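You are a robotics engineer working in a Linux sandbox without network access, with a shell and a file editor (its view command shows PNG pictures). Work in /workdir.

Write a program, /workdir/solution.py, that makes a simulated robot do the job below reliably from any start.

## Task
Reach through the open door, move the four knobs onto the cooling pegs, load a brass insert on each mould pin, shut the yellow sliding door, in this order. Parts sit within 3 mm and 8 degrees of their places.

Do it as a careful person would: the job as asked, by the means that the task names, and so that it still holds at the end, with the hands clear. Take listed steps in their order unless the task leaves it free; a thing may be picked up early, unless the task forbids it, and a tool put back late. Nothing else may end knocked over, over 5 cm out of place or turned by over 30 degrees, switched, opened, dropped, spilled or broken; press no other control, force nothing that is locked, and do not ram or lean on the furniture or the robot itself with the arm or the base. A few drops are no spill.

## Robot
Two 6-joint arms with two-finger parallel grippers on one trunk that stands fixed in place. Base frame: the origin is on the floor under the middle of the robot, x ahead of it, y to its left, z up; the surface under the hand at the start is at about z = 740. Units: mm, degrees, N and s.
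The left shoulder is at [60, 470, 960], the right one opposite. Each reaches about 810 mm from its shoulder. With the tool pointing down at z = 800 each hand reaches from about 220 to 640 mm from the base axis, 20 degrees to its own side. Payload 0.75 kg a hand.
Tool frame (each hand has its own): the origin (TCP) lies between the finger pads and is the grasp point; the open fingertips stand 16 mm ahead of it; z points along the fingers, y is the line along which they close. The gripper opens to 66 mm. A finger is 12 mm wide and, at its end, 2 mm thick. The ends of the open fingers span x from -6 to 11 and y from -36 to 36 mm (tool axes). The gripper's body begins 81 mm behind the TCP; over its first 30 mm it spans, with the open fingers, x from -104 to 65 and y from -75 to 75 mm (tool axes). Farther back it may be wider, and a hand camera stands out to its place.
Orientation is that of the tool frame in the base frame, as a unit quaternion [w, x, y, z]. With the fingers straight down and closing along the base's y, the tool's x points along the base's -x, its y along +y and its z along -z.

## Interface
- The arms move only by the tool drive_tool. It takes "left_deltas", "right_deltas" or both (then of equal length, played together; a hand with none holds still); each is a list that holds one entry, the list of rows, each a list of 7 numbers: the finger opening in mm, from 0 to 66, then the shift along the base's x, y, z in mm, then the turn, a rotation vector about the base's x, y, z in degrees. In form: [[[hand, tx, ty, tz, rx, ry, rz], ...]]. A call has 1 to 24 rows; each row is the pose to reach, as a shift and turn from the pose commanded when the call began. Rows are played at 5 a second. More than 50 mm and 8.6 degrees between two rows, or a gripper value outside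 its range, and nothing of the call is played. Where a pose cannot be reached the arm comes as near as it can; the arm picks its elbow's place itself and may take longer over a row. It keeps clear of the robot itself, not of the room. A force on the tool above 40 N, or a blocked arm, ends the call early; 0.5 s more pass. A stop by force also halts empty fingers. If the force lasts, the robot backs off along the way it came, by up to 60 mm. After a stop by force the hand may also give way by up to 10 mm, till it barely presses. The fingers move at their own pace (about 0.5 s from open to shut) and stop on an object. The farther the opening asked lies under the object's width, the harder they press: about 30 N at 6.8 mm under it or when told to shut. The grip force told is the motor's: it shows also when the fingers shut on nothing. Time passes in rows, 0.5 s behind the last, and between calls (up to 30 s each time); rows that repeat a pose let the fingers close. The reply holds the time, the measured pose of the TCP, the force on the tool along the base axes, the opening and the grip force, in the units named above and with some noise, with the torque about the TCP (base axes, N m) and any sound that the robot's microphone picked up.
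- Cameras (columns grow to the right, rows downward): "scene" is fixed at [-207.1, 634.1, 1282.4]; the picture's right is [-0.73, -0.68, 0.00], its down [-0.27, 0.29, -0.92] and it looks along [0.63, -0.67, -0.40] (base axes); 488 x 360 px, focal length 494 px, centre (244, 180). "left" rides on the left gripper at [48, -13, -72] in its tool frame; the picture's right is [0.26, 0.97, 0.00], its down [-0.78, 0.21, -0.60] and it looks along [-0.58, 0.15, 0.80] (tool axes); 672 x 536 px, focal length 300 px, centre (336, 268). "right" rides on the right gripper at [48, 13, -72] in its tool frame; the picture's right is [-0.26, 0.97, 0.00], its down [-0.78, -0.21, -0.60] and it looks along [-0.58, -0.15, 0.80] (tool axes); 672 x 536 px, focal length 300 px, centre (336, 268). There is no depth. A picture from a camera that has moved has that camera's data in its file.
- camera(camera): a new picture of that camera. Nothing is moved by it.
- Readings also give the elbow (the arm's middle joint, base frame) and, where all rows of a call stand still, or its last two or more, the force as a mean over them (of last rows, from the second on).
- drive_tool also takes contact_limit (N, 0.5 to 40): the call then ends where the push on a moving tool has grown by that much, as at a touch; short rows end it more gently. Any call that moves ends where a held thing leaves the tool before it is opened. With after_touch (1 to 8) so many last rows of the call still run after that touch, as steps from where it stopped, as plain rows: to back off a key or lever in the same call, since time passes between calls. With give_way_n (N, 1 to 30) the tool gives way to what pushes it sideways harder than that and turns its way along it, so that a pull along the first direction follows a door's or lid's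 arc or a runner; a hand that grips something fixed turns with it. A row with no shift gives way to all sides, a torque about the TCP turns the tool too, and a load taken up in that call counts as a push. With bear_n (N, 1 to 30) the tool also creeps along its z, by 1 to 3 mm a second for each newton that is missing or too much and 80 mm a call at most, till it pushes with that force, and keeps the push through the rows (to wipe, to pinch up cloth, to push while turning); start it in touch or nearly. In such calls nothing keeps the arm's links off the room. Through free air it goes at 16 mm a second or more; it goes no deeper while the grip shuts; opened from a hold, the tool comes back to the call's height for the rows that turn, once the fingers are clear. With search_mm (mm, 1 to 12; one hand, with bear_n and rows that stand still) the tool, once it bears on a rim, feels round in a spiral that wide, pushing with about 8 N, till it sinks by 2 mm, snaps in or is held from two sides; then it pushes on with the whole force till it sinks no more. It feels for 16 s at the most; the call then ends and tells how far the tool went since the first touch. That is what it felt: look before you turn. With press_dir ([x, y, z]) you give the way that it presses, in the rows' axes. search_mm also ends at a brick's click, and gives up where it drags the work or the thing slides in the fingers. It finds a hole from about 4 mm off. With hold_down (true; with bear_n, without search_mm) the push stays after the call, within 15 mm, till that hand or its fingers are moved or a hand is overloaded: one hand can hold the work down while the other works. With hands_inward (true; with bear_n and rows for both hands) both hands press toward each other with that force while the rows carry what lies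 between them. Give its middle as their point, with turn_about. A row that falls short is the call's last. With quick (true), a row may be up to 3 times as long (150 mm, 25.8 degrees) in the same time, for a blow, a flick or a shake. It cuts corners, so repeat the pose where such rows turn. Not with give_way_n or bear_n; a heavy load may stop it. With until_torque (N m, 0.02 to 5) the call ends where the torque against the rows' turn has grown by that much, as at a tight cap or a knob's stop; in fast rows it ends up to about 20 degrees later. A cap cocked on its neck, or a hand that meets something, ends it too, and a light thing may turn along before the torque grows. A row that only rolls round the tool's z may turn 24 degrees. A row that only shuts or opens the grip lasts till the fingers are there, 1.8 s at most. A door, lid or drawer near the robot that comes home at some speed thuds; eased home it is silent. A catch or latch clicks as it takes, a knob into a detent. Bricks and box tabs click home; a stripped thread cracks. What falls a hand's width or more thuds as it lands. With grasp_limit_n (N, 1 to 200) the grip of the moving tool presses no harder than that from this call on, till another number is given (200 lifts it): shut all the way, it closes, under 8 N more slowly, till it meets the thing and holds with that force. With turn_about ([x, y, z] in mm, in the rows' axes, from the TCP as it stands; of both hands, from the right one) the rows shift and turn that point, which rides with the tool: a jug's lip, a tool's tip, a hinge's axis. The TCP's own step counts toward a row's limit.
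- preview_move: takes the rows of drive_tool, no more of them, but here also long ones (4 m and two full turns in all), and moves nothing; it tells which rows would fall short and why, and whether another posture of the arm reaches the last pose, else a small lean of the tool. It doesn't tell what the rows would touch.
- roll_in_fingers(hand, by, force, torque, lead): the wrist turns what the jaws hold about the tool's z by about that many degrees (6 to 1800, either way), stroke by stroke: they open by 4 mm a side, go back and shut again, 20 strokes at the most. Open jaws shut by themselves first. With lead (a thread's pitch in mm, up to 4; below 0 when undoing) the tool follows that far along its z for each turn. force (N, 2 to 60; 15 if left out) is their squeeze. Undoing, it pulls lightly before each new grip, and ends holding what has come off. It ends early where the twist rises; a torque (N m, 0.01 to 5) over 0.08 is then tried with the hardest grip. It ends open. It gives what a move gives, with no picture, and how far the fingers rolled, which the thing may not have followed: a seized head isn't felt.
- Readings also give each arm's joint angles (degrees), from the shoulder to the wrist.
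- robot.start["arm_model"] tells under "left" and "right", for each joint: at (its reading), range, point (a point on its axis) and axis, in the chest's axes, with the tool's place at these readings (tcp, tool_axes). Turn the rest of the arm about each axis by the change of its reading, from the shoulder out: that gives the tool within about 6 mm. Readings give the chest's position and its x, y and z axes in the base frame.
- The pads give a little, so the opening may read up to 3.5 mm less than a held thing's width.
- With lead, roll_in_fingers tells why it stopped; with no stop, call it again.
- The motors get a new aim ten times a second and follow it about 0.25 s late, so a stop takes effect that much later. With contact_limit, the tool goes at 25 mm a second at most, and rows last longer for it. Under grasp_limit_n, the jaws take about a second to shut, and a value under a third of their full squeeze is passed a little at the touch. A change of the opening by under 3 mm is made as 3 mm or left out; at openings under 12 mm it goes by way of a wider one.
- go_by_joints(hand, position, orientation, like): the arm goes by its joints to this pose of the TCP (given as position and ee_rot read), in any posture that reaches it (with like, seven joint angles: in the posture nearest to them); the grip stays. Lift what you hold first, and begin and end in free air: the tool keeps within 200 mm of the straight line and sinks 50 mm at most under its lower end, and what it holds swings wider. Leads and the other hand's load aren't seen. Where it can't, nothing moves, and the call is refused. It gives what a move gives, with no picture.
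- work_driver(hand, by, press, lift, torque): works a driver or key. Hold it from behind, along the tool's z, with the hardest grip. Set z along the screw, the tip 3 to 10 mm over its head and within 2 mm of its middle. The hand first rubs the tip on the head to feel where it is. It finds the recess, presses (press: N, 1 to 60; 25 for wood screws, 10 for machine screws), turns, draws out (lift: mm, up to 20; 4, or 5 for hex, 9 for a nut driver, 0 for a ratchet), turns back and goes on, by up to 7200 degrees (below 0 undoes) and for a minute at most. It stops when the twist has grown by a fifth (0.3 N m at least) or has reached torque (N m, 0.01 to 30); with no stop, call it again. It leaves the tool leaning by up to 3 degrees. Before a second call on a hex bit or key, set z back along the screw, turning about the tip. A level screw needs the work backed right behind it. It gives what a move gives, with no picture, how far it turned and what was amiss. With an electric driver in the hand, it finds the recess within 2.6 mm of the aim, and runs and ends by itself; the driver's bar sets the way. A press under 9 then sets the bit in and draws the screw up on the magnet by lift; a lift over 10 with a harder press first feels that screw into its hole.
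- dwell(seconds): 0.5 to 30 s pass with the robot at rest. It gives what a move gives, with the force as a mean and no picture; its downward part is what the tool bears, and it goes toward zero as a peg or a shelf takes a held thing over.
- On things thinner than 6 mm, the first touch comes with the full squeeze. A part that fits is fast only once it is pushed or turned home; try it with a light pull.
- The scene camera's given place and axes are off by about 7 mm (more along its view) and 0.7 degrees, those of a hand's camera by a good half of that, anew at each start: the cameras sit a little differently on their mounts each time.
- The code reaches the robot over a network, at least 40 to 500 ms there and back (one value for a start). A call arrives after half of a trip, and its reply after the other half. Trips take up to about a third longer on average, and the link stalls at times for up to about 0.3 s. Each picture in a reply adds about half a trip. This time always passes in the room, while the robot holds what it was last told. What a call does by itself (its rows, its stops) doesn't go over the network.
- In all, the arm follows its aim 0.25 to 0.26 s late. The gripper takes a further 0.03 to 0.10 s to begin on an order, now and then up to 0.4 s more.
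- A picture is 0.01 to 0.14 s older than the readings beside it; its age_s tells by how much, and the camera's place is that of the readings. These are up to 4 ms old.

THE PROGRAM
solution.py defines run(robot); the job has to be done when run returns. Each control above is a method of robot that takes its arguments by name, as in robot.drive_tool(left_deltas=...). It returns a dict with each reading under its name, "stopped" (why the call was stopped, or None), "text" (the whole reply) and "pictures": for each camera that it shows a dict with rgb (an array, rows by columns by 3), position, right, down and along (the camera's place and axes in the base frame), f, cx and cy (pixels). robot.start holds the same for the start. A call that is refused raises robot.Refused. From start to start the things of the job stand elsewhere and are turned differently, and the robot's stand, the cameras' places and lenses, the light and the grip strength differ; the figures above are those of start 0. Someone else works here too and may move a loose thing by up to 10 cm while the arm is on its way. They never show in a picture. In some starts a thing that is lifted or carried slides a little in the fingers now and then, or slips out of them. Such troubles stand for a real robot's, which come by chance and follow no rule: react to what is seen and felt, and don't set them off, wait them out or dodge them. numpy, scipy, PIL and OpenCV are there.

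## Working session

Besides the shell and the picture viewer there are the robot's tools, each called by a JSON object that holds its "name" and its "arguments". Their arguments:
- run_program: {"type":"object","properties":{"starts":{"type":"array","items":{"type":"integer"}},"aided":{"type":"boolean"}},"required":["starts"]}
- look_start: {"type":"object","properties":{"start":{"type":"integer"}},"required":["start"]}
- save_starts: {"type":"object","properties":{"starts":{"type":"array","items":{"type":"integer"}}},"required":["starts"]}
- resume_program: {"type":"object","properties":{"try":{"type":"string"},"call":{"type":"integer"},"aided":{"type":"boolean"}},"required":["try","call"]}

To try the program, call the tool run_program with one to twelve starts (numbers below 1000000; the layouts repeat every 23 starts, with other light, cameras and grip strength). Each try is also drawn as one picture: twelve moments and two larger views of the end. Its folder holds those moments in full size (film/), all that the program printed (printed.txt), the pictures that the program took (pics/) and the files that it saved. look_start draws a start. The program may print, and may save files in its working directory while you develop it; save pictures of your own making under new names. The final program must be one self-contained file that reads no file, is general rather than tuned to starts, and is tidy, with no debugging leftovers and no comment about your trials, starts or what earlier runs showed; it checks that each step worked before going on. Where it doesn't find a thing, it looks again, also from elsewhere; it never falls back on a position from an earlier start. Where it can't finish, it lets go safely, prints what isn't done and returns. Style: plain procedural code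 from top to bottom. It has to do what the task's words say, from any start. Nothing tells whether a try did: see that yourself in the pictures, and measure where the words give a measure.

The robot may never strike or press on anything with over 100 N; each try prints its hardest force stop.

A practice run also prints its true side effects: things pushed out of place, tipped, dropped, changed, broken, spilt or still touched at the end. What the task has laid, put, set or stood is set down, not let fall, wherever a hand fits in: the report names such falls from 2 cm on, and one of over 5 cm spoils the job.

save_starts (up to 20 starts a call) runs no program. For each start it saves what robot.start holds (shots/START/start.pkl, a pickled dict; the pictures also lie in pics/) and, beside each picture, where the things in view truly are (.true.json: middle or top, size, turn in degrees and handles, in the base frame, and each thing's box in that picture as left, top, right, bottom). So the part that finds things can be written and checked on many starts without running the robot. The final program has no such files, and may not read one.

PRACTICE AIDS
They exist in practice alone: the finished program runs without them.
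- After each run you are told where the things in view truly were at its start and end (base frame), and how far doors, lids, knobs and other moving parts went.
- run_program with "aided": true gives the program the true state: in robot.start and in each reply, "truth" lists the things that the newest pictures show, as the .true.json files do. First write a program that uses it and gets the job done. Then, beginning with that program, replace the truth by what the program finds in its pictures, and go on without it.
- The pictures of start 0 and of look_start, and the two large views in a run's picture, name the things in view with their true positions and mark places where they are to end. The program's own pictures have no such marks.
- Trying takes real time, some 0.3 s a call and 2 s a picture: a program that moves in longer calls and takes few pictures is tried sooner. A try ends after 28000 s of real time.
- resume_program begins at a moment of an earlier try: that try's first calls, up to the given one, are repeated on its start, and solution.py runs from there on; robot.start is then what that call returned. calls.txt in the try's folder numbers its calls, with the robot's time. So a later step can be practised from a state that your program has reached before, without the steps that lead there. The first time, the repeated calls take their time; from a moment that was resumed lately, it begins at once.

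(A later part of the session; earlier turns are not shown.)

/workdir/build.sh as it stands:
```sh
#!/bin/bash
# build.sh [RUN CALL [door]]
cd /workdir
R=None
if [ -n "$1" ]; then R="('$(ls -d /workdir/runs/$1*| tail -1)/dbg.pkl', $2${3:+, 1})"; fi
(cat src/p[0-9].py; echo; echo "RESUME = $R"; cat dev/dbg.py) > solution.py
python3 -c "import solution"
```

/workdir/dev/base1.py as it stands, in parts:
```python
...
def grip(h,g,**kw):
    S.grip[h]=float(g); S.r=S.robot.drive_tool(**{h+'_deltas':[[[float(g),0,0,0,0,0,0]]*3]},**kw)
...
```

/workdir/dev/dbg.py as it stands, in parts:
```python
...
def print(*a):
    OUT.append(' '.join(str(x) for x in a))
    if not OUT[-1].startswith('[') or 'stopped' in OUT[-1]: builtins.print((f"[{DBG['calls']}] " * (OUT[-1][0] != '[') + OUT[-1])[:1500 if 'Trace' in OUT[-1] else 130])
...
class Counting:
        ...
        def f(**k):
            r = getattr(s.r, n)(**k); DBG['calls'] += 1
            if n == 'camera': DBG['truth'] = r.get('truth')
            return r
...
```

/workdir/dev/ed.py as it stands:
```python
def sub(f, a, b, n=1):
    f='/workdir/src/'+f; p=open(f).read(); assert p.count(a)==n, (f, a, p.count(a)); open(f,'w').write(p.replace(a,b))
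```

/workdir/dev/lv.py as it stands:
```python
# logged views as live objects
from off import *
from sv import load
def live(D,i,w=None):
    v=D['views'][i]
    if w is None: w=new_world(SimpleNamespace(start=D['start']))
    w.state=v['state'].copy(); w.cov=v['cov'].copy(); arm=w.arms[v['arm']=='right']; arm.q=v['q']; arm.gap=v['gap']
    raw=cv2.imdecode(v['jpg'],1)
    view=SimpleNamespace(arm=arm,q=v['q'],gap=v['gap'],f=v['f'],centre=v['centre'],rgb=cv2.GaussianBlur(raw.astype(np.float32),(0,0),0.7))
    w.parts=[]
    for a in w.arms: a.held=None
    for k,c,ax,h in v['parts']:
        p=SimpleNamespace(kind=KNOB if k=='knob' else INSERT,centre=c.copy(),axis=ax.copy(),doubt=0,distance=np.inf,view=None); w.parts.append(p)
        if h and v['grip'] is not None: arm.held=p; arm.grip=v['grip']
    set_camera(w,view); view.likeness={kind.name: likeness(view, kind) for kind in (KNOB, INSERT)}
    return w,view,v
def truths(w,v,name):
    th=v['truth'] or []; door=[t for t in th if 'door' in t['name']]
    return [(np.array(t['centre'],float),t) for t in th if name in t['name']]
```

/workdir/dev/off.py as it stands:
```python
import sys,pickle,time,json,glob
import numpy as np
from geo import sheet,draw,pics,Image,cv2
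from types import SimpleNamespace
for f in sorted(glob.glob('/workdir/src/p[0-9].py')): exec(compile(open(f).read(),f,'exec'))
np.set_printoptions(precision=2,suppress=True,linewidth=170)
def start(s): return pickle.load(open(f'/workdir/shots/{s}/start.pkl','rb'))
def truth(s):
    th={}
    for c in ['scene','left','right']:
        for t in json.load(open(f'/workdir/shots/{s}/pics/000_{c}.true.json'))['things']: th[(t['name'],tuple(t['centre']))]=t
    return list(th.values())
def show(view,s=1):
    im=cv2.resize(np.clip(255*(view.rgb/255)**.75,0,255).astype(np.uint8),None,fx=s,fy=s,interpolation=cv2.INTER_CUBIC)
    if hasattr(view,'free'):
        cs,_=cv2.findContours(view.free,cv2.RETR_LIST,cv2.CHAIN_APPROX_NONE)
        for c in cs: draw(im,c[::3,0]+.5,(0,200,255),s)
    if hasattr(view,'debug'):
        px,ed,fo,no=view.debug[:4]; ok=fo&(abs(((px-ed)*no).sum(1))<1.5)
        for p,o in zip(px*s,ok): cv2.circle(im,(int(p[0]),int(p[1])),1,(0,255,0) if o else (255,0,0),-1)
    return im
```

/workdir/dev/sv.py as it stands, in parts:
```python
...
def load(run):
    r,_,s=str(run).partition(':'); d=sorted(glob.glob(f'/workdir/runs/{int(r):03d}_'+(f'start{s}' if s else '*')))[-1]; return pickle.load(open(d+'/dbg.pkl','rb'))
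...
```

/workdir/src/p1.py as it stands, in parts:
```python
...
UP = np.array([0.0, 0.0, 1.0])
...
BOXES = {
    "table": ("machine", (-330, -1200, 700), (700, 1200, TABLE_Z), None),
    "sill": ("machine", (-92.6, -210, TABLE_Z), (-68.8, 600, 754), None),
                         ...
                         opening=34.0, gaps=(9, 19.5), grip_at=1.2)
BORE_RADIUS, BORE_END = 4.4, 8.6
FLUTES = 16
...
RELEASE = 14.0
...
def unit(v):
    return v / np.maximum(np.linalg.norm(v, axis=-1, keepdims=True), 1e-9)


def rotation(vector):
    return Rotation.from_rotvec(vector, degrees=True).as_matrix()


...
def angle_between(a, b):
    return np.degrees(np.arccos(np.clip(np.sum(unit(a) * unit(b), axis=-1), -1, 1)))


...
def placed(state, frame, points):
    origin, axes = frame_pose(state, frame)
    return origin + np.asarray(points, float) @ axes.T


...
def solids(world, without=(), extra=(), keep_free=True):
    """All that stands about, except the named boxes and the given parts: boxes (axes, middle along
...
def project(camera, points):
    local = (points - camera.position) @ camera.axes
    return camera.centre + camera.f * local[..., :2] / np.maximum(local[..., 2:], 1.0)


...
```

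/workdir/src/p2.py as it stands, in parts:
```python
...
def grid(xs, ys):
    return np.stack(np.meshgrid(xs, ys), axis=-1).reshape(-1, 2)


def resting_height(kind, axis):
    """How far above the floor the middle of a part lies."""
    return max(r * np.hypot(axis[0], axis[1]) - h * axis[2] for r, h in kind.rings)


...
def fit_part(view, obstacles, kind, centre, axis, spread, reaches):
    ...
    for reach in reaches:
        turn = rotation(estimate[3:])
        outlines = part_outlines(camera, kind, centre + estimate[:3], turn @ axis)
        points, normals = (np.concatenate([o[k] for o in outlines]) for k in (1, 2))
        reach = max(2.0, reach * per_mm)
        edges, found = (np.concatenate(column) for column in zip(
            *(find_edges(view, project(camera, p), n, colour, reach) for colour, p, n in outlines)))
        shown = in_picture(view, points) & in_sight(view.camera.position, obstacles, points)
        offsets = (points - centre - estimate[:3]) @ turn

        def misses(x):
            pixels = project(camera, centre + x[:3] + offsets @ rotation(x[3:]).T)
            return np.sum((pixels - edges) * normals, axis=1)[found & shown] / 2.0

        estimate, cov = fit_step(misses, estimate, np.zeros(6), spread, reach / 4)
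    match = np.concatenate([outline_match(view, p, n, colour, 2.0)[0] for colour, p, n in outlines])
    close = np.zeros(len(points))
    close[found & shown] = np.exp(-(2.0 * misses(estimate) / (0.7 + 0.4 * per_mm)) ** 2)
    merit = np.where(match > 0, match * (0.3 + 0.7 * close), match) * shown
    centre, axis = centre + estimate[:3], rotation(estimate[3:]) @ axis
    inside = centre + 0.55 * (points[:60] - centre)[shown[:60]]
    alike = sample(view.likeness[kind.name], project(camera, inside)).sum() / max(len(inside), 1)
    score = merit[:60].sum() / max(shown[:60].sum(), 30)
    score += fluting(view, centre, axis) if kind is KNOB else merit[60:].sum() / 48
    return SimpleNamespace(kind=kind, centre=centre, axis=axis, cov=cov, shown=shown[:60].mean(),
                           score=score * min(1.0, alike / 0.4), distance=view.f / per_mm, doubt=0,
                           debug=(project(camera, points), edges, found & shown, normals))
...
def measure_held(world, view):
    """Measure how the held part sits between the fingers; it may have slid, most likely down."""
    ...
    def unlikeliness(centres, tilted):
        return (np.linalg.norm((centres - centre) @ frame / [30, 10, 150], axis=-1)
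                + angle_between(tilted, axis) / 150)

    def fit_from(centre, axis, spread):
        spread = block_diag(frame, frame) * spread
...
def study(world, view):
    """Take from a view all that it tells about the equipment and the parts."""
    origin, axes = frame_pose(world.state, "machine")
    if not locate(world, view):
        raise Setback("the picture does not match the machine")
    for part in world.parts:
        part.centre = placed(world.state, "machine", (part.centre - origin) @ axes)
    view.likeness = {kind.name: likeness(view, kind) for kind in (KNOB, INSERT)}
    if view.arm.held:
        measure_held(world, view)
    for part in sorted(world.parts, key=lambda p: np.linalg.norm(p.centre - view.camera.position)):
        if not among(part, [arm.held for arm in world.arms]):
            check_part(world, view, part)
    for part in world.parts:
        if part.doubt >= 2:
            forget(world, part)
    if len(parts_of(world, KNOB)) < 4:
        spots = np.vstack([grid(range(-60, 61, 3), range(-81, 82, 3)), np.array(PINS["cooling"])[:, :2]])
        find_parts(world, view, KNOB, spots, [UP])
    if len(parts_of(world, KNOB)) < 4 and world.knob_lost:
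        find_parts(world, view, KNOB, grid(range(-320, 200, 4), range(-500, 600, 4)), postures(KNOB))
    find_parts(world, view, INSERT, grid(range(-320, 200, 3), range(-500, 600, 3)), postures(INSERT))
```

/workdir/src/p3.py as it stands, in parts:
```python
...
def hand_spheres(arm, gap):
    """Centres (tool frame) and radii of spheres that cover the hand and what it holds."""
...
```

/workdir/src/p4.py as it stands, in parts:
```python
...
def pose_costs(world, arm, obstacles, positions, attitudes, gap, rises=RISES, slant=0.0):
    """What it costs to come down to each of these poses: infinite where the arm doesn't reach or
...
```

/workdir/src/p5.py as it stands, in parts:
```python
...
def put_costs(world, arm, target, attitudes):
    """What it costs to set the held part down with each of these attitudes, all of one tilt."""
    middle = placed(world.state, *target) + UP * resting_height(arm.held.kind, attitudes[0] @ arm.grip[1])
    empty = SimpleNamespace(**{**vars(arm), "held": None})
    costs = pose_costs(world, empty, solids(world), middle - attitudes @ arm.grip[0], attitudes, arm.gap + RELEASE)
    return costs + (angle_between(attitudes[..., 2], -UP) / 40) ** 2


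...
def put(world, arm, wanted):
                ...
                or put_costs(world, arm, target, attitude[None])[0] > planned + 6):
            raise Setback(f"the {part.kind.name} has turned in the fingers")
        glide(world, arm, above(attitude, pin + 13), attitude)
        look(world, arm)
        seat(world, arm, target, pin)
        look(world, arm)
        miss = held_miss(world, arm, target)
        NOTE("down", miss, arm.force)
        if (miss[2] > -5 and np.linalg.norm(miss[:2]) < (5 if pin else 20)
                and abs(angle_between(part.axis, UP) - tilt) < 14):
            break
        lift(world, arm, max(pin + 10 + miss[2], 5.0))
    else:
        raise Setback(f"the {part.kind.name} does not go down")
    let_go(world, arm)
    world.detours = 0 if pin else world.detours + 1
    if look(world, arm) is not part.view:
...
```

View /workdir/pics/sv.png

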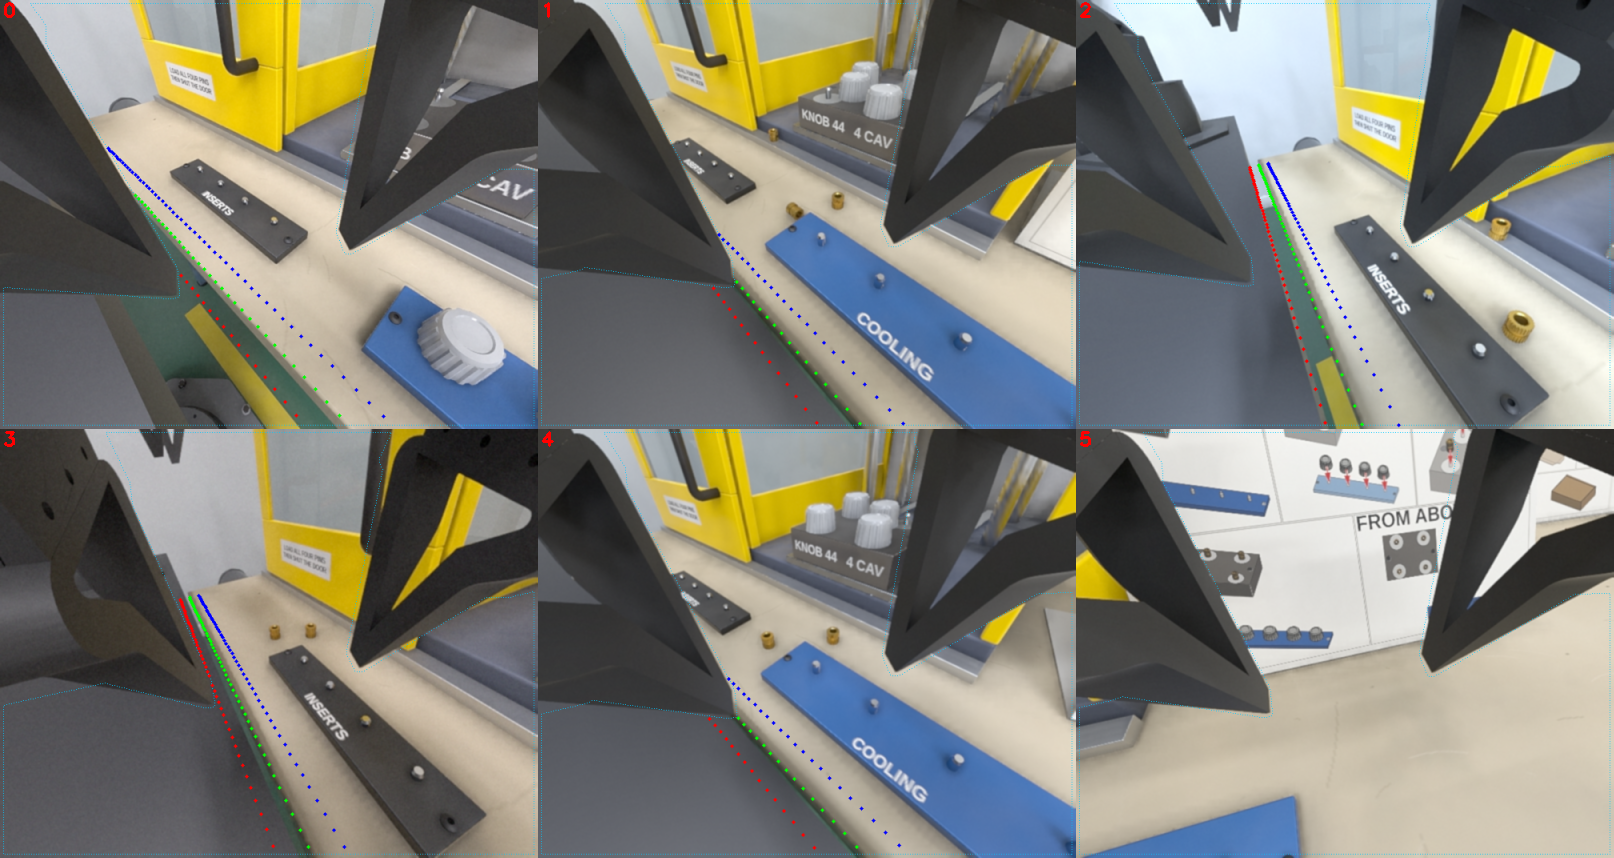

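```bash
cd /workdir/dev; python3 - <<'E'
from ed import sub
sub('p1.py','"table": ("machine", (-330, -1200, 700)','"table": ("machine", (-280, -1200, 700)')
sub('p2.py','grid(range(-320, 200, 4), range(-500, 600, 4))','grid(range(-276, 200, 4), range(-500, 600, 4))')
sub('p2.py','grid(range(-320, 200, 3), range(-500, 600, 3))','grid(range(-276, 200, 3), range(-500, 600, 3))')
sub('p1.py','BORE_RADIUS, BORE_END = 4.4, 8.6','BORE_RADIUS, BORE_END = 4.5, 8.6')
sub('p2.py','''        offsets = (points - centre - estimate[:3]) @ turn

        def misses(x):
            pixels = project(camera, centre + x[:3] + offsets @ rotation(x[3:]).T)
            return np.sum((pixels - edges) * normals, axis=1)[found & shown] / 2.0
''','''        offsets = (points - centre - estimate[:3]) @ turn
        bore = found & shown & (np.arange(len(points)) >= 60)

        def misses(x):
            # A bore's edge may show anywhere on its chamfer, so its size is left free within that.
            pixels = project(camera, centre + x[:3] + offsets @ rotation(x[3:]).T)
            off = np.sum((pixels - edges) * normals, axis=1)
            if bore.sum() > 16:
                off[bore] -= np.clip(off[bore].mean(), -0.7 * per_mm, 0.3 * per_mm)
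            return off[found & shown] / 2.0
''')
sub('p2.py','''        return (np.linalg.norm((centres - centre) @ frame / [30, 10, 150], axis=-1)
                + angle_between(tilted, axis) / 150)
''','''        return (np.linalg.norm((centres - centre) @ frame / [30, 10, 150], axis=-1)
                + np.abs((centres - centre) @ unit(centre - view.camera.position)) / 60
                + angle_between(tilted, axis) / 150)
''')
sub('p5.py','''    """What it costs to set the held part down with each of these attitudes, all of one tilt."""
    middle = placed(world.state, *target) + UP * resting_height(arm.held.kind, attitudes[0] @ arm.grip[1])
    empty = SimpleNamespace(**{**vars(arm), "held": None})
    costs = pose_costs(world, empty, solids(world), middle - attitudes @ arm.grip[0], attitudes, arm.gap + RELEASE)
''','''    """What it costs to bring the held part, or the fingertips if they are lower, down on a target
    with each of these attitudes, which all give it one tilt."""
    empty = SimpleNamespace(**{**vars(arm), "held": None})
    tips = np.max((arm.grip[0] - hand_spheres(empty, arm.gap)[0][:12]) @ attitudes[:, 2].T, axis=0)
    heights = np.maximum(resting_height(arm.held.kind, attitudes[0] @ arm.grip[1]), tips)
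    positions = placed(world.state, *target) + np.outer(heights, UP) - attitudes @ arm.grip[0]
    costs = pose_costs(world, empty, solids(world), positions, attitudes, arm.gap + RELEASE)
''')
E
cat > t54.py <<'E'
# re-measure held parts in logged views; compare with the truth
from lv import *
rows=[]
for d in sorted(glob.glob('/workdir/runs/0[12]*/dbg.pkl')):
    if int(d.split('/')[-2][:3])<int(sys.argv[1]): continue
    D=pickle.load(open(d,'rb')); offs=None
    for i,v in enumerate(D['views']):
        door=[t for t in v['truth'] or [] if 'door' in t['name']]
        if door and offs is None: offs=np.array(door[0]['centre'][:2])+[81,-383.4]
        h=[f for f in v['fits'] if f[0]=='held' and f[1]=='insert']
        if not h or offs is None or v['grip'] is None or not v['truth']: continue
        if D['views'][i-1]['grip'] is not None: continue
        w,view,v=live(D,i); arm=view.arm; p,ax=view.camera.tool
        pre=[q for q in D['views'][i-1]['parts'] if q[0]=='insert']; pv=live(D,i-1)[1].camera.tool
        q=min(pre,key=lambda q:np.linalg.norm(q[1]-pv[0])); a=q[2]@pv[1]*[1,0,1]; a=unit(a)*np.sign(a@v['grip'][1])
        arm.grip=((h[0][2]-p)@ax,a); g0=arm.grip
        measure_held(w,view); c=arm.held.centre+np.append(offs-w.state[24:26],0); old=h[0][3]+np.append(offs-w.state[24:26],0)
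        t=min([t for t in v['truth'] if 'insert' in t['name']],key=lambda t:np.linalg.norm(t['centre']-c))
        tt=t['tilt']; e=lambda x:min(abs(angle_between(x,UP)-tt),abs(180-angle_between(x,UP)-tt))
        print(d.split('/')[-2],i,'face %2.0f'%angle_between(view.camera.position-c,arm.held.axis),'old',(old-t['centre']).round(1),round(e(h[0][4])),'new',(c-t['centre']).round(1),round(e(arm.held.axis)),'%.2f %.2f'%(h[0][5],arm.held.score))
E
python3 t54.py 17
```

```text
017_start12 38 face 45 old [-1.2  0.4 -0.6] 0 new [-1.2  0.7 -0.8] 0 1.27 1.29
017_start12 45 face 27 old [ 0.1 -0.2 -0.4] 3 new [ 0.2 -0.3 -0.6] 2 1.07 1.10
017_start12 52 face 53 old [ 0.  -0.2 -0.6] 1 new [ 0.  -0.3 -0.6] 1 1.37 1.36
017_start12 59 face 77 old [-1.7 -0.3  1.3] 0 new [-1.7 -0.3  1.3] 1 1.07 1.07
017_start14 37 face 30 old [-0.1 -0.8  0.2] 2 new [ 0.  -0.8  0. ] 1 0.87 0.89
017_start14 46 face 42 old [ 0.6 -0.9 -1.5] 0 new [ 0.3 -1.2 -1.2] 0 1.34 1.32
017_start14 53 face 51 old [-0.  -1.9 -0.5] 0 new [-0.1 -1.9 -0.3] 1 1.28 1.31
017_start14 60 face 10 old [-0.7 -1.2 -0.3] 0 new [-0.7 -1.2 -0.3] 0 0.79 0.86
017_start2 38 face 43 old [-0.4 -0.7 -0.5] 0 new [-0.4 -0.7 -0.4] 0 1.27 1.29
017_start2 47 face 49 old [-0.4  0.5 -0.4] 1 new [-0.7  0.1 -0.1] 1 1.35 1.34
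017_start2 54 face 12 old [-2.2 -0.4  0.9] 4 new [-1.8 -0.6 -0.7] 2 0.96 1.02
017_start2 61 face 81 old [-1.7 -0.5  0.2] 2 new [-1.8 -0.6  0.5] 3 1.15 1.13
017_start20 48 face 43 old [-0.4 -0.1 -0.3] 1 new [-0.6 -0.4  0.1] 1 1.31 1.32
017_start20 55 face 53 old [ 0.8  0.4 -0.2] 1 new [0.5 0.4 0. ] 1 1.29 1.30
017_start20 62 face 69 old [-2.   0.7  0.4] 2 new [-2.   0.8  0.4] 1 1.26 1.31
017_start20 69 face  8 old [-0.5 -0.8 -0.9] 1 new [-0.4 -0.9 -0.9] 1 0.90 1.11
017_start20 82 face 47 old [ 0.3 -0.3 -1. ] 1 new [ 0.1 -0.5 -0.8] 1 1.32 1.34
017_start22 37 face 30 old [ 0.  -1.1 -0. ] 5 new [-1.4 -1.1  0.8] 4 0.78 0.79
017_start22 44 face 45 old [ 0.4 -0.7 -0.6] 1 new [ 0.5 -0.8 -0.5] 1 1.03 1.04
017_start22 51 face 46 old [-3.  -0.6 -0.7] 2 new [-3.  -0.7 -0.5] 1 1.24 1.39
017_start22 58 face  7 old [-1.1 -0.7 -1.1] 1 new [-1.1 -0.8 -1.1] 2 0.82 0.88
017_start5 48 face 44 old [-0.3 -0.4 -1.2] 1 new [-0.2 -0.4 -1.2] 1 1.33 1.34
017_start5 55 face 66 old [0.5 2.  0.2] 2 new [0.4 1.9 0.3] 2 1.26 1.26
017_start5 62 face 108 old [ 1.  -0.9 -0.2] 5 new [ 1.2 -1.   0.2] 7 0.96 0.94
020_start10 48 face 33 old [ 0.4 -1.9 -0.7] 3 new [ 0.4 -1.9 -0.7] 3 1.07 1.10
020_start10 55 face 38 old [ 1.  -2.6 -1.3] 2 new [ 0.8 -2.6 -1.1] 2 1.28 1.30
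020_start10 65 face 58 old [-2.3  0.1  0.7] 1 new [-2.1  0.3  1. ] 5 0.98 1.04
020_start10 72 face 77 old [-1.7 -0.   0.8] 0 new [-1.7 -0.   0.8] 0 0.86 0.86
020_start10 83 face 39 old [ 0.3 -1.6 -0.4] 1 new [ 0.3 -1.6 -0.3] 1 1.22 1.23
020_start10 90 face 52 old [-1.1 -0.8 -0.8] 0 new [-1.2 -0.7 -0.7] 0 1.29 1.30
020_start5 49 face 44 old [-0.6  0.5 -0. ] 1 new [-0.6  0.3  0.3] 1 1.29 1.32
020_start5 56 face 66 old [1.7 1.7 0.8] 1 new [1.7 1.5 1. ] 0 1.21 1.20
020_start5 63 face 102 old [ 0.4 -0.6 -0.5] 5 new [ 0.2 -0.7  0. ] 1 0.96 0.76
022_start17 49 face 39 old [ 0.4 -0.3 -0.2] 0 new [ 0.4 -0.3 -0.2] 0 1.28 1.29
022_start17 56 face 98 old [-0.2 -0.5 -0.7] 1 new [-0.2 -0.5 -0.7] 1 0.80 0.80
022_start17 64 face  9 old [-0.2 -0.6  0.6] 1 new [-0.3 -0.6  0.3] 1 0.77 0.83
022_start17 74 face 10 old [ 2.  -1.   7.1] 6 new [ 1.4 -0.3  4.5] 1 0.96 1.19
022_start21 48 face 44 old [ 0.2 -1.  -1.1] 0 new [ 0.2 -1.  -1.1] 0 1.09 1.10
022_start21 55 face 44 old [0.2 0.6 0.4] 2 new [-0.   0.6  0.6] 2 1.18 1.25
022_start21 62 face 53 old [-1.9 -0.4  1.3] 4 new [-2.1 -0.5  1.5] 5 0.93 0.93
022_start21 72 face 73 old [-0.7  2.  -0. ] 2 new [-0.7  1.9 -0. ] 0 1.11 1.15
022_start21 81 face 47 old [ 0.2  1.5 -1.3] 1 new [ 0.1  1.1 -0.9] 1 1.17 1.18
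022_start28 38 face 40 old [-0.7  0.3 -0.5] 1 new [-0.7  0.2 -0.4] 0 1.26 1.27
022_start28 45 face 64 old [-0.3  1.6 -0.3] 0 new [-0.3  1.6 -0.3] 0 1.21 1.19
022_start28 52 face 107 old [ 0.3 -0.2 -2. ] 1 new [ 0.4 -0.2 -2.4] 1 1.02 1.01
022_start28 78 face 70 old [0.8 2.5 1.2] 0 new [0.6 2.  1.1] 1 1.13 1.18
022_start28 87 face 52 old [ 0.3 -0.8 -0.1] 1 new [ 0.3 -0.8  0. ] 1 1.30 1.34
022_start7 48 face 27 old [-0.8  0.  -0.8] 2 new [-1.  -0.1 -0.4] 3 1.04 1.08
022_start7 55 face 48 old [ 0.8  0.5 -1. ] 0 new [ 0.5  0.4 -0.3] 1 1.23 1.29
022_start7 62 face 69 old [-1.5 -0.   1.9] 6 new [-1.5 -0.   1.9] 5 0.64 0.61
022_start7 72 face 65 old [2.3 3.1 0.8] 2 new [1.4 1.1 0.2] 0 0.98 1.20
022_start7 81 face 54 old [-1.9  1.8 -0.6] 0 new [-2.1  2.1 -0.9] 0 1.33 1.35
```

```bash
cd /workdir/dev; python3 - <<'E'
from ed import sub
sub('p5.py','if (miss[2] > -5 and','if (miss[2] > -7 and')
E
cd ..; ./build.sh
```

```text
(no output)
```

{"name": "run_program", "arguments": {"starts": [17,1,4,6,8,9,11,13,15,16,18,19], "aided": true}}

```text
start 17: the program ran to its end; ended at 888 s after 489 calls; force stops 0; side effects: none; picture: runs/023_start17/film.png
truly, at the start (base frame, mm): fluted knob middle [458.0, 8.0, 849.0], turned -90.0 degrees; brass insert middle [398.0, 130.0, 763.0], turned -13.0 degrees; fluted knob middle [433.0, -54.0, 849.0], turned -90.0 degrees; fluted knob middle [517.0, 33.0, 849.0], turned -90.0 degrees; brass insert middle [301.0, -32.0, 747.0], turned -6.0 degrees; fluted knob middle [517.0, -54.0, 849.0], turned -90.0 degrees; brass insert middle [350.0, -60.0, 749.0], turned -87.0 degrees; yellow sliding door middle [394.0, 373.0, 1003.0], slid to 395.0 (shut 0.0, open 395.0); leaflet middle [526.0, -446.0, 873.0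], turned -90.0 degrees
truly, at the end (base frame, mm): fluted knob middle [282.0, -95.0, 766.0], turned -130.0 degrees; brass insert middle [517.0, 33.0, 844.0], turned -38.0 degrees; fluted knob middle [282.0, -165.0, 766.0], turned -159.0 degrees; brass insert middle [517.0, -54.0, 844.0], turned -63.0 degrees; fluted knob middle [282.0, -305.0, 766.0], turned 169.0 degrees; brass insert middle [433.0, 34.0, 844.0], turned -58.0 degrees; fluted knob middle [282.0, -235.0, 766.0], turned -171.0 degrees; brass insert middle [433.0, -54.0, 844.0], turned -77.0 degrees; yellow sliding door middle [394.0, -22.0, 1003.0], slid to -0.0 (shut 0.0, open 395.0); leaflet middle [526.0, -446.0, 873.0], turned -90.0 degrees
truly, parts that move: yellow sliding door slides from 0 (shut) to 395 (open) mm: 395 at the start, -0 to 395 on the way, -0 at the end
[51] Setback: not all inserts were found.
[489] Done.
[489] real 388 cpu 57

start 1: the program ran to its end; ended at 603 s after 345 calls; force stops 0; side effects: none; picture: runs/023_start1/film.png
truly, at the start (base frame, mm): fluted knob middle [433.0, 134.0, 849.0], turned -90.0 degrees; brass insert middle [319.0, 289.0, 749.0], turned 60.0 degrees; fluted knob middle [439.0, 72.0, 849.0], turned -88.0 degrees; brass insert middle [282.0, 216.0, 761.0], turned -149.0 degrees; fluted knob middle [517.0, 134.0, 849.0], turned -90.0 degrees; brass insert middle [350.0, 374.0, 749.0], turned 70.0 degrees; fluted knob middle [517.0, 47.0, 849.0], turned -90.0 degrees; brass insert middle [271.0, 307.0, 761.0], turned 175.0 degrees; yellow sliding door middle [394.0, 473.0, 1003.0], slid to 395.0 (shut 0.0, open 395.0)
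truly, at the end (base frame, mm): fluted knob middle [282.0, 5.0, 766.0], turned -107.0 degrees; brass insert middle [517.0, 47.0, 844.0], turned 23.0 degrees; fluted knob middle [282.0, -204.0, 766.0], turned 170.0 degrees; brass insert middle [433.0, 134.0, 844.0], turned -150.0 degrees; fluted knob middle [282.0, -65.0, 766.0], turned -120.0 degrees; brass insert middle [517.0, 134.0, 844.0], turned 104.0 degrees; fluted knob middle [282.0, -135.0, 766.0], turned -111.0 degrees; brass insert middle [433.0, 46.0, 844.0], turned 64.0 degrees; yellow sliding door middle [394.0, 78.0, 1003.0], slid to -0.0 (shut 0.0, open 395.0); leaflet middle [531.0, -366.0, 873.0], turned -79.0 degrees; sample cap middle [335.0, -690.0, 753.0], turned -90.0 degrees
truly, parts that move: yellow sliding door slides from 0 (shut) to 395 (open) mm: 395 at the start, -0 to 395 on the way, -0 at the end
[145]    the right tool went since the first touch: [-3.0, -0.4, -14.2] | stopped in row 3 (right hand): it sank and bears again, 
[345] Done.
[345] real 295 cpu 40

start 4: the program ran to its end; ended at 1142 s after 517 calls; force stops 0; side effects: none; picture: runs/023_start4/film.png
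truly, at the start (base frame, mm): fluted knob middle [509.0, -71.0, 849.0], turned -94.0 degrees; brass insert middle [406.0, 36.0, 749.0], turned 45.0 degrees; fluted knob middle [483.0, -153.0, 849.0], turned -90.0 degrees; brass insert middle [388.0, -146.0, 749.0], turned 57.0 degrees; fluted knob middle [567.0, -66.0, 849.0], turned -90.0 degrees; brass insert middle [308.0, 83.0, 761.0], turned -49.0 degrees; fluted knob middle [567.0, -153.0, 849.0], turned -90.0 degrees; brass insert middle [305.0, 216.0, 749.0], turned -94.0 degrees; yellow sliding door middle [444.0, 273.0, 1003.0], slid to 395.0 (shut 0.0, open 395.0)
truly, at the end (base frame, mm): fluted knob middle [380.0, -248.0, 760.0], turned -155.0 degrees; brass insert middle [406.0, 36.0, 749.0], turned 45.0 degrees; fluted knob middle [332.0, -195.0, 766.0], turned -81.0 degrees; brass insert middle [381.0, -140.0, 749.0], turned 56.0 degrees; fluted knob middle [332.0, -335.0, 766.0], turned 170.0 degrees; brass insert middle [308.0, 83.0, 761.0], turned -49.0 degrees; fluted knob middle [332.0, -265.0, 766.0], turned 108.0 degrees; brass insert middle [305.0, 216.0, 749.0], turned -94.0 degrees; yellow sliding door middle [444.0, -91.0, 1003.0], slid to 30.7 (shut 0.0, open 395.0); leaflet middle [582.0, -578.0, 873.0], turned -101.0 degrees
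truly, parts that move: yellow sliding door slides from 0 (shut) to 395 (open) mm: 395 at the start, 24.3 to 395 on the way, 30.7 at the end
[100]    heard: thud | stopped in row 13 (right hand): the held thing left the tool; the commanded pose is now the measured one
[100] Setback: the knob slipped out of the fingers.
[138] Setback: not all knobs were found.
[167]    the right tool went since the first touch: [1.4, -0.1, -14.2] | stopped in row 3 (right hand): it sank and bears again, o
[217] Setback: the knob lies otherwise than it seemed.
[277] Setback: not all knobs were found.
[324] Setback: the knob is not where it was.
[365] Setback: not all knobs were found.
[414] Setback: not all knobs were found.
[474] Setback: not all knobs were found.
[512] Setback: not all knobs were found.
[513] Giving up: not all knobs are on their pins.
[517] Not done: the knobs are not all on the cooling pegs; the inserts are not all on the mould pins; the door is not shut.
[517] real 504 cpu 121

start 6: the program ran to its end; ended at 731 s after 407 calls; force stops 0; side effects: none; picture: runs/023_start6/film.png
truly, at the start (base frame, mm): fluted knob middle [458.0, 14.0, 849.0], turned -97.0 degrees; brass insert middle [355.0, 304.0, 749.0], turned 125.0 degrees; fluted knob middle [433.0, -54.0, 849.0], turned -90.0 degrees; brass insert middle [327.0, 183.0, 749.0], turned 99.0 degrees; fluted knob middle [517.0, 33.0, 849.0], turned -90.0 degrees; brass insert middle [348.0, 149.0, 749.0], turned 170.0 degrees; fluted knob middle [517.0, -54.0, 849.0], turned -90.0 degrees; brass insert middle [346.0, 59.0, 749.0], turned -19.0 degrees; yellow sliding door middle [394.0, 373.0, 1003.0], slid to 395.0 (shut 0.0, open 395.0)
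truly, at the end (base frame, mm): fluted knob middle [282.0, -95.0, 766.0], turned -121.0 degrees; brass insert middle [517.0, -54.0, 844.0], turned 63.0 degrees; fluted knob middle [282.0, -235.0, 766.0], turned 162.0 degrees; brass insert middle [517.0, 34.0, 844.0], turned 39.0 degrees; fluted knob middle [282.0, -165.0, 766.0], turned -110.0 degrees; brass insert middle [433.0, 33.0, 844.0], turned 3.0 degrees; fluted knob middle [282.0, -305.0, 766.0], turned -161.0 degrees; brass insert middle [433.0, -53.0, 844.0], turned -19.0 degrees; yellow sliding door middle [394.0, -22.0, 1003.0], slid to 0.0 (shut 0.0, open 395.0); leaflet middle [477.0, -488.0, 873.0], turned -101.0 degrees
truly, parts that move: yellow sliding door slides from 0 (shut) to 395 (open) mm: 395 at the start, 0 to 395 on the way, 0 at the end
[47] Setback: the knob lies otherwise than it seemed.
[115]    the right tool went since the first touch: [-0.1, -3.6, -14.0] | stopped in row 3 (right hand): it sank and bears again, 
[140] Setback: the knob has turned in the fingers.
[407] Done.
[407] real 333 cpu 44

start 8: the program ran to its end; ended at 695 s after 358 calls; force stops 0; side effects: none; picture: runs/023_start8/film.png
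truly, at the start (base frame, mm): fluted knob middle [452.0, 8.0, 849.0], turned -89.0 degrees; brass insert middle [316.0, 250.0, 749.0], turned -131.0 degrees; fluted knob middle [433.0, -54.0, 849.0], turned -90.0 degrees; brass insert middle [359.0, 152.0, 749.0], turned 37.0 degrees; fluted knob middle [517.0, 33.0, 849.0], turned -90.0 degrees; brass insert middle [335.0, 55.0, 749.0], turned 81.0 degrees; fluted knob middle [517.0, -54.0, 849.0], turned -90.0 degrees; brass insert middle [355.0, 91.0, 749.0], turned 82.0 degrees; yellow sliding door middle [394.0, 373.0, 1003.0], slid to 395.0 (shut 0.0, open 395.0); leaflet middle [434.0, -506.0, 873.0], turned -97.0 degrees
truly, at the end (base frame, mm): fluted knob middle [282.0, -95.0, 766.0], turned -109.0 degrees; brass insert middle [517.0, 34.0, 844.0], turned -161.0 degrees; fluted knob middle [282.0, -235.0, 766.0], turned -171.0 degrees; brass insert middle [433.0, -53.0, 844.0], turned -17.0 degrees; fluted knob middle [282.0, -165.0, 766.0], turned -141.0 degrees; brass insert middle [517.0, -54.0, 844.0], turned 53.0 degrees; fluted knob middle [282.0, -305.0, 766.0], turned -158.0 degrees; brass insert middle [433.0, 34.0, 844.0], turned 70.0 degrees; yellow sliding door middle [394.0, -22.0, 1003.0], slid to -0.0 (shut 0.0, open 395.0); leaflet middle [434.0, -506.0, 873.0], turned -97.0 degrees
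truly, parts that move: yellow sliding door slides from 0 (shut) to 395 (open) mm: 395 at the start, -0 to 395 on the way, -0 at the end
[358] Done.
[358] real 309 cpu 43

start 9: the program ran to its end; ended at 633 s after 376 calls; force stops 0; side effects: none; picture: runs/023_start9/film.png
truly, at the start (base frame, mm): fluted knob middle [455.0, 20.0, 849.0], turned -94.0 degrees; brass insert middle [338.0, -73.0, 749.0], turned 47.0 degrees; fluted knob middle [433.0, -54.0, 849.0], turned -90.0 degrees; brass insert middle [261.0, 317.0, 749.0], turned -81.0 degrees; fluted knob middle [517.0, 33.0, 849.0], turned -90.0 degrees; brass insert middle [375.0, -23.0, 749.0], turned -56.0 degrees; fluted knob middle [517.0, -54.0, 849.0], turned -90.0 degrees; brass insert middle [394.0, -120.0, 763.0], turned -116.0 degrees; yellow sliding door middle [394.0, 373.0, 1003.0], slid to 395.0 (shut 0.0, open 395.0)
truly, at the end (base frame, mm): fluted knob middle [282.0, -95.0, 766.0], turned -101.0 degrees; brass insert middle [517.0, 34.0, 844.0], turned 88.0 degrees; fluted knob middle [282.0, -235.0, 766.0], turned -171.0 degrees; brass insert middle [433.0, 33.0, 844.0], turned 17.0 degrees; fluted knob middle [282.0, -165.0, 766.0], turned -121.0 degrees; brass insert middle [517.0, -54.0, 844.0], turned -46.0 degrees; fluted knob middle [282.0, -305.0, 766.0], turned -171.0 degrees; brass insert middle [433.0, -53.0, 844.0], turned -14.0 degrees; yellow sliding door middle [394.0, -22.0, 1003.0], slid to -0.0 (shut 0.0, open 395.0); leaflet middle [559.0, -486.0, 873.0], turned -77.0 degrees
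truly, parts that move: yellow sliding door slides from 0 (shut) to 395 (open) mm: 395 at the start, -0 to 395 on the way, -0 at the end
[134] Setback: the knob has turned in the fingers.
[376] Done.
[376] real 325 cpu 46

start 11: the program ran to its end; ended at 626 s after 357 calls; force stops 0; side effects: none; picture: runs/023_start11/film.png
truly, at the start (base frame, mm): fluted knob middle [433.0, 133.0, 849.0], turned -90.0 degrees; brass insert middle [340.0, 396.0, 749.0], turned 155.0 degrees; fluted knob middle [449.0, 67.0, 849.0], turned -84.0 degrees; brass insert middle [324.0, 37.0, 749.0], turned -91.0 degrees; fluted knob middle [517.0, 133.0, 849.0], turned -90.0 degrees; brass insert middle [366.0, 243.0, 749.0], turned 150.0 degrees; fluted knob middle [517.0, 46.0, 849.0], turned -90.0 degrees; brass insert middle [261.0, 417.0, 749.0], turned -17.0 degrees; yellow sliding door middle [394.0, 473.0, 1003.0], slid to 395.0 (shut 0.0, open 395.0)
truly, at the end (base frame, mm): fluted knob middle [282.0, 5.0, 766.0], turned -110.0 degrees; brass insert middle [517.0, 47.0, 844.0], turned 164.0 degrees; fluted knob middle [282.0, -205.0, 766.0], turned 175.0 degrees; brass insert middle [433.0, 134.0, 844.0], turned -124.0 degrees; fluted knob middle [282.0, -65.0, 766.0], turned -131.0 degrees; brass insert middle [433.0, 47.0, 844.0], turned 124.0 degrees; fluted knob middle [282.0, -135.0, 766.0], turned -103.0 degrees; brass insert middle [517.0, 134.0, 844.0], turned 163.0 degrees; yellow sliding door middle [394.0, 78.0, 1003.0], slid to -0.0 (shut 0.0, open 395.0); leaflet middle [540.0, -381.0, 873.0], turned -83.0 degrees; sample cap middle [335.0, -690.0, 753.0], turned -90.0 degrees
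truly, parts that move: yellow sliding door slides from 0 (shut) to 395 (open) mm: 395 at the start, -0 to 395 on the way, -0 at the end
[168] Setback: the insert is not where it was.
[357] Done.
[357] real 315 cpu 44

start 13: the program ran to its end; ended at 626 s after 352 calls; force stops 0; side effects: none; picture: runs/023_start13/film.png
truly, at the start (base frame, mm): fluted knob middle [433.0, 33.0, 849.0], turned -90.0 degrees; brass insert middle [351.0, 301.0, 749.0], turned 162.0 degrees; fluted knob middle [459.0, -35.0, 849.0], turned -89.0 degrees; brass insert middle [277.0, 24.0, 749.0], turned -177.0 degrees; fluted knob middle [517.0, 33.0, 849.0], turned -90.0 degrees; brass insert middle [280.0, 304.0, 749.0], turned 149.0 degrees; fluted knob middle [517.0, -54.0, 849.0], turned -90.0 degrees; brass insert middle [321.0, 117.0, 749.0], turned 16.0 degrees; yellow sliding door middle [394.0, 373.0, 1003.0], slid to 395.0 (shut 0.0, open 395.0)
truly, at the end (base frame, mm): fluted knob middle [282.0, -95.0, 766.0], turned -108.0 degrees; brass insert middle [517.0, 34.0, 844.0], turned 124.0 degrees; fluted knob middle [282.0, -305.0, 766.0], turned -180.0 degrees; brass insert middle [433.0, -54.0, 844.0], turned 163.0 degrees; fluted knob middle [282.0, -165.0, 766.0], turned -140.0 degrees; brass insert middle [433.0, 34.0, 844.0], turned -118.0 degrees; fluted knob middle [282.0, -235.0, 766.0], turned -169.0 degrees; brass insert middle [517.0, -54.0, 844.0], turned 36.0 degrees; yellow sliding door middle [394.0, -22.0, 1003.0], slid to -0.0 (shut 0.0, open 395.0); leaflet middle [396.0, -501.0, 873.0], turned -103.0 degrees
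truly, parts that move: yellow sliding door slides from 0 (shut) to 395 (open) mm: 395 at the start, -0 to 395 on the way, -0 at the end
[147]    the left tool went since the first touch: [0.0, 0.0, -11.2] | stopped in row 3 (left hand): it sank and bears again, or i
[352] Done.
[352] real 298 cpu 41

start 15: the program ran to its end; ended at 690 s after 367 calls; force stops 0; side effects: none; picture: runs/023_start15/film.png
truly, at the start (base frame, mm): fluted knob middle [455.0, 9.0, 849.0], turned -86.0 degrees; brass insert middle [325.0, 82.0, 749.0], turned 23.0 degrees; fluted knob middle [433.0, -54.0, 849.0], turned -90.0 degrees; brass insert middle [396.0, 2.0, 763.0], turned 56.0 degrees; fluted knob middle [517.0, 33.0, 849.0], turned -90.0 degrees; brass insert middle [320.0, 296.0, 749.0], turned -127.0 degrees; fluted knob middle [517.0, -54.0, 849.0], turned -90.0 degrees; brass insert middle [349.0, -78.0, 749.0], turned 84.0 degrees; yellow sliding door middle [394.0, 373.0, 1003.0], slid to 395.0 (shut 0.0, open 395.0); leaflet middle [493.0, -462.0, 873.0], turned -82.0 degrees
truly, at the end (base frame, mm): fluted knob middle [282.0, -95.0, 766.0], turned -106.0 degrees; brass insert middle [433.0, 34.0, 844.0], turned -6.0 degrees; fluted knob middle [282.0, -165.0, 766.0], turned -91.0 degrees; brass insert middle [517.0, -53.0, 844.0], turned 85.0 degrees; fluted knob middle [282.0, -305.0, 766.0], turned 169.0 degrees; brass insert middle [517.0, 34.0, 844.0], turned 173.0 degrees; fluted knob middle [282.0, -235.0, 766.0], turned -150.0 degrees; brass insert middle [433.0, -54.0, 844.0], turned 77.0 degrees; yellow sliding door middle [394.0, -22.0, 1003.0], slid to -0.0 (shut 0.0, open 395.0); leaflet middle [493.0,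 -462.0, 873.0], turned -82.0 degrees
truly, parts that move: yellow sliding door slides from 0 (shut) to 395 (open) mm: 395 at the start, -0 to 395 on the way, -0 at the end
[274] Setback: the insert is not where it was.
[367] Done.
[367] real 313 cpu 41

start 16: the program ran to its end; ended at 780 s after 380 calls; force stops 0; side effects: none; picture: runs/023_start16/film.png
truly, at the start (base frame, mm): fluted knob middle [456.0, -39.0, 849.0], turned -82.0 degrees; brass insert middle [264.0, -23.0, 749.0], turned -116.0 degrees; fluted knob middle [433.0, -104.0, 849.0], turned -90.0 degrees; brass insert middle [313.0, 257.0, 749.0], turned -23.0 degrees; fluted knob middle [517.0, -17.0, 849.0], turned -90.0 degrees; brass insert middle [367.0, 96.0, 749.0], turned 130.0 degrees; fluted knob middle [517.0, -104.0, 849.0], turned -90.0 degrees; brass insert middle [266.0, 260.0, 749.0], turned -12.0 degrees; yellow sliding door middle [394.0, 323.0, 1003.0], slid to 395.0 (shut 0.0, open 395.0)
truly, at the end (base frame, mm): fluted knob middle [282.0, -215.0, 766.0], turned -122.0 degrees; brass insert middle [517.0, -104.0, 844.0], turned -165.0 degrees; fluted knob middle [282.0, -145.0, 766.0], turned -79.0 degrees; fluted knob middle [282.0, -355.0, 766.0], turned -170.0 degrees; brass insert middle [433.0, -104.0, 844.0], turned 80.0 degrees; fluted knob middle [282.0, -285.0, 766.0], turned -180.0 degrees; brass insert middle [517.0, -16.0, 844.0], turned -133.0 degrees; yellow sliding door middle [394.0, -72.0, 1003.0], slid to -0.0 (shut 0.0, open 395.0); leaflet middle [617.0, -517.0, 873.0], turned -93.0 degrees
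truly, parts that move: yellow sliding door slides from 0 (shut) to 395 (open) mm: 395 at the start, -0 to 395 on the way, -0 at the end
[380] Done.
[380] real 322 cpu 39

start 18: the program ran to its end; ended at 662 s after 360 calls; force stops 0; side effects: none; picture: runs/023_start18/film.png
truly, at the start (base frame, mm): fluted knob middle [453.0, 13.0, 849.0], turned -94.0 degrees; brass insert middle [343.0, 298.0, 749.0], turned -112.0 degrees; fluted knob middle [433.0, -54.0, 849.0], turned -90.0 degrees; brass insert middle [355.0, 153.0, 749.0], turned 61.0 degrees; fluted knob middle [517.0, 33.0, 849.0], turned -90.0 degrees; brass insert middle [394.0, 92.0, 763.0], turned -86.0 degrees; fluted knob middle [517.0, -54.0, 849.0], turned -90.0 degrees; brass insert middle [316.0, 80.0, 749.0], turned -105.0 degrees; yellow sliding door middle [394.0, 373.0, 1003.0], slid to 395.0 (shut 0.0, open 395.0)
truly, at the end (base frame, mm): fluted knob middle [282.0, -95.0, 766.0], turned -114.0 degrees; brass insert middle [517.0, 33.0, 844.0], turned -147.0 degrees; fluted knob middle [282.0, -235.0, 766.0], turned 178.0 degrees; brass insert middle [517.0, -54.0, 844.0], turned 31.0 degrees; fluted knob middle [282.0, -165.0, 766.0], turned -141.0 degrees; brass insert middle [433.0, 34.0, 844.0], turned -136.0 degrees; fluted knob middle [282.0, -305.0, 766.0], turned -171.0 degrees; brass insert middle [433.0, -54.0, 844.0], turned -64.0 degrees; yellow sliding door middle [394.0, -22.0, 1003.0], slid to -0.0 (shut 0.0, open 395.0); leaflet middle [499.0, -493.0, 873.0], turned -79.0 degrees
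truly, parts that move: yellow sliding door slides from 0 (shut) to 395 (open) mm: 395 at the start, -0 to 395 on the way, -0 at the end
[360] Done.
[360] real 310 cpu 41

start 19: the program ran to its end; ended at 601 s after 372 calls; force stops 0; side effects: none; picture: runs/023_start19/film.png
truly, at the start (base frame, mm): fluted knob middle [439.0, 59.0, 849.0], turned -93.0 degrees; brass insert middle [311.0, 199.0, 749.0], turned -159.0 degrees; fluted knob middle [433.0, -4.0, 849.0], turned -90.0 degrees; brass insert middle [293.0, 290.0, 761.0], turned -151.0 degrees; fluted knob middle [517.0, 83.0, 849.0], turned -90.0 degrees; brass insert middle [336.0, -35.0, 749.0], turned -112.0 degrees; fluted knob middle [517.0, -4.0, 849.0], turned -90.0 degrees; brass insert middle [321.0, 18.0, 749.0], turned 92.0 degrees; yellow sliding door middle [394.0, 423.0, 1003.0], slid to 395.0 (shut 0.0, open 395.0); leaflet middle [395.0, -432.0, 873.0], turned -101.0 degrees
truly, at the end (base frame, mm): fluted knob middle [282.0, -45.0, 766.0], turned -111.0 degrees; brass insert middle [433.0, 83.0, 844.0], turned 153.0 degrees; fluted knob middle [282.0, -185.0, 766.0], turned -160.0 degrees; brass insert middle [517.0, -4.0, 844.0], turned 109.0 degrees; fluted knob middle [282.0, -115.0, 766.0], turned -133.0 degrees; brass insert middle [433.0, -4.0, 844.0], turned -104.0 degrees; fluted knob middle [282.0, -255.0, 766.0], turned -160.0 degrees; brass insert middle [517.0, 83.0, 844.0], turned 149.0 degrees; yellow sliding door middle [394.0, 28.0, 1003.0], slid to -0.0 (shut 0.0, open 395.0); leaflet middle [395.0, -432.0, 873.0], turned -101.0 degrees; sample cap middle [335.0, -740.0, 753.0], turned -90.0 degrees
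truly, parts that move: yellow sliding door slides from 0 (shut) to 395 (open) mm: 395 at the start, -0 to 395 on the way, -0 at the end
[372] Done.
[372] real 284 cpu 38
```

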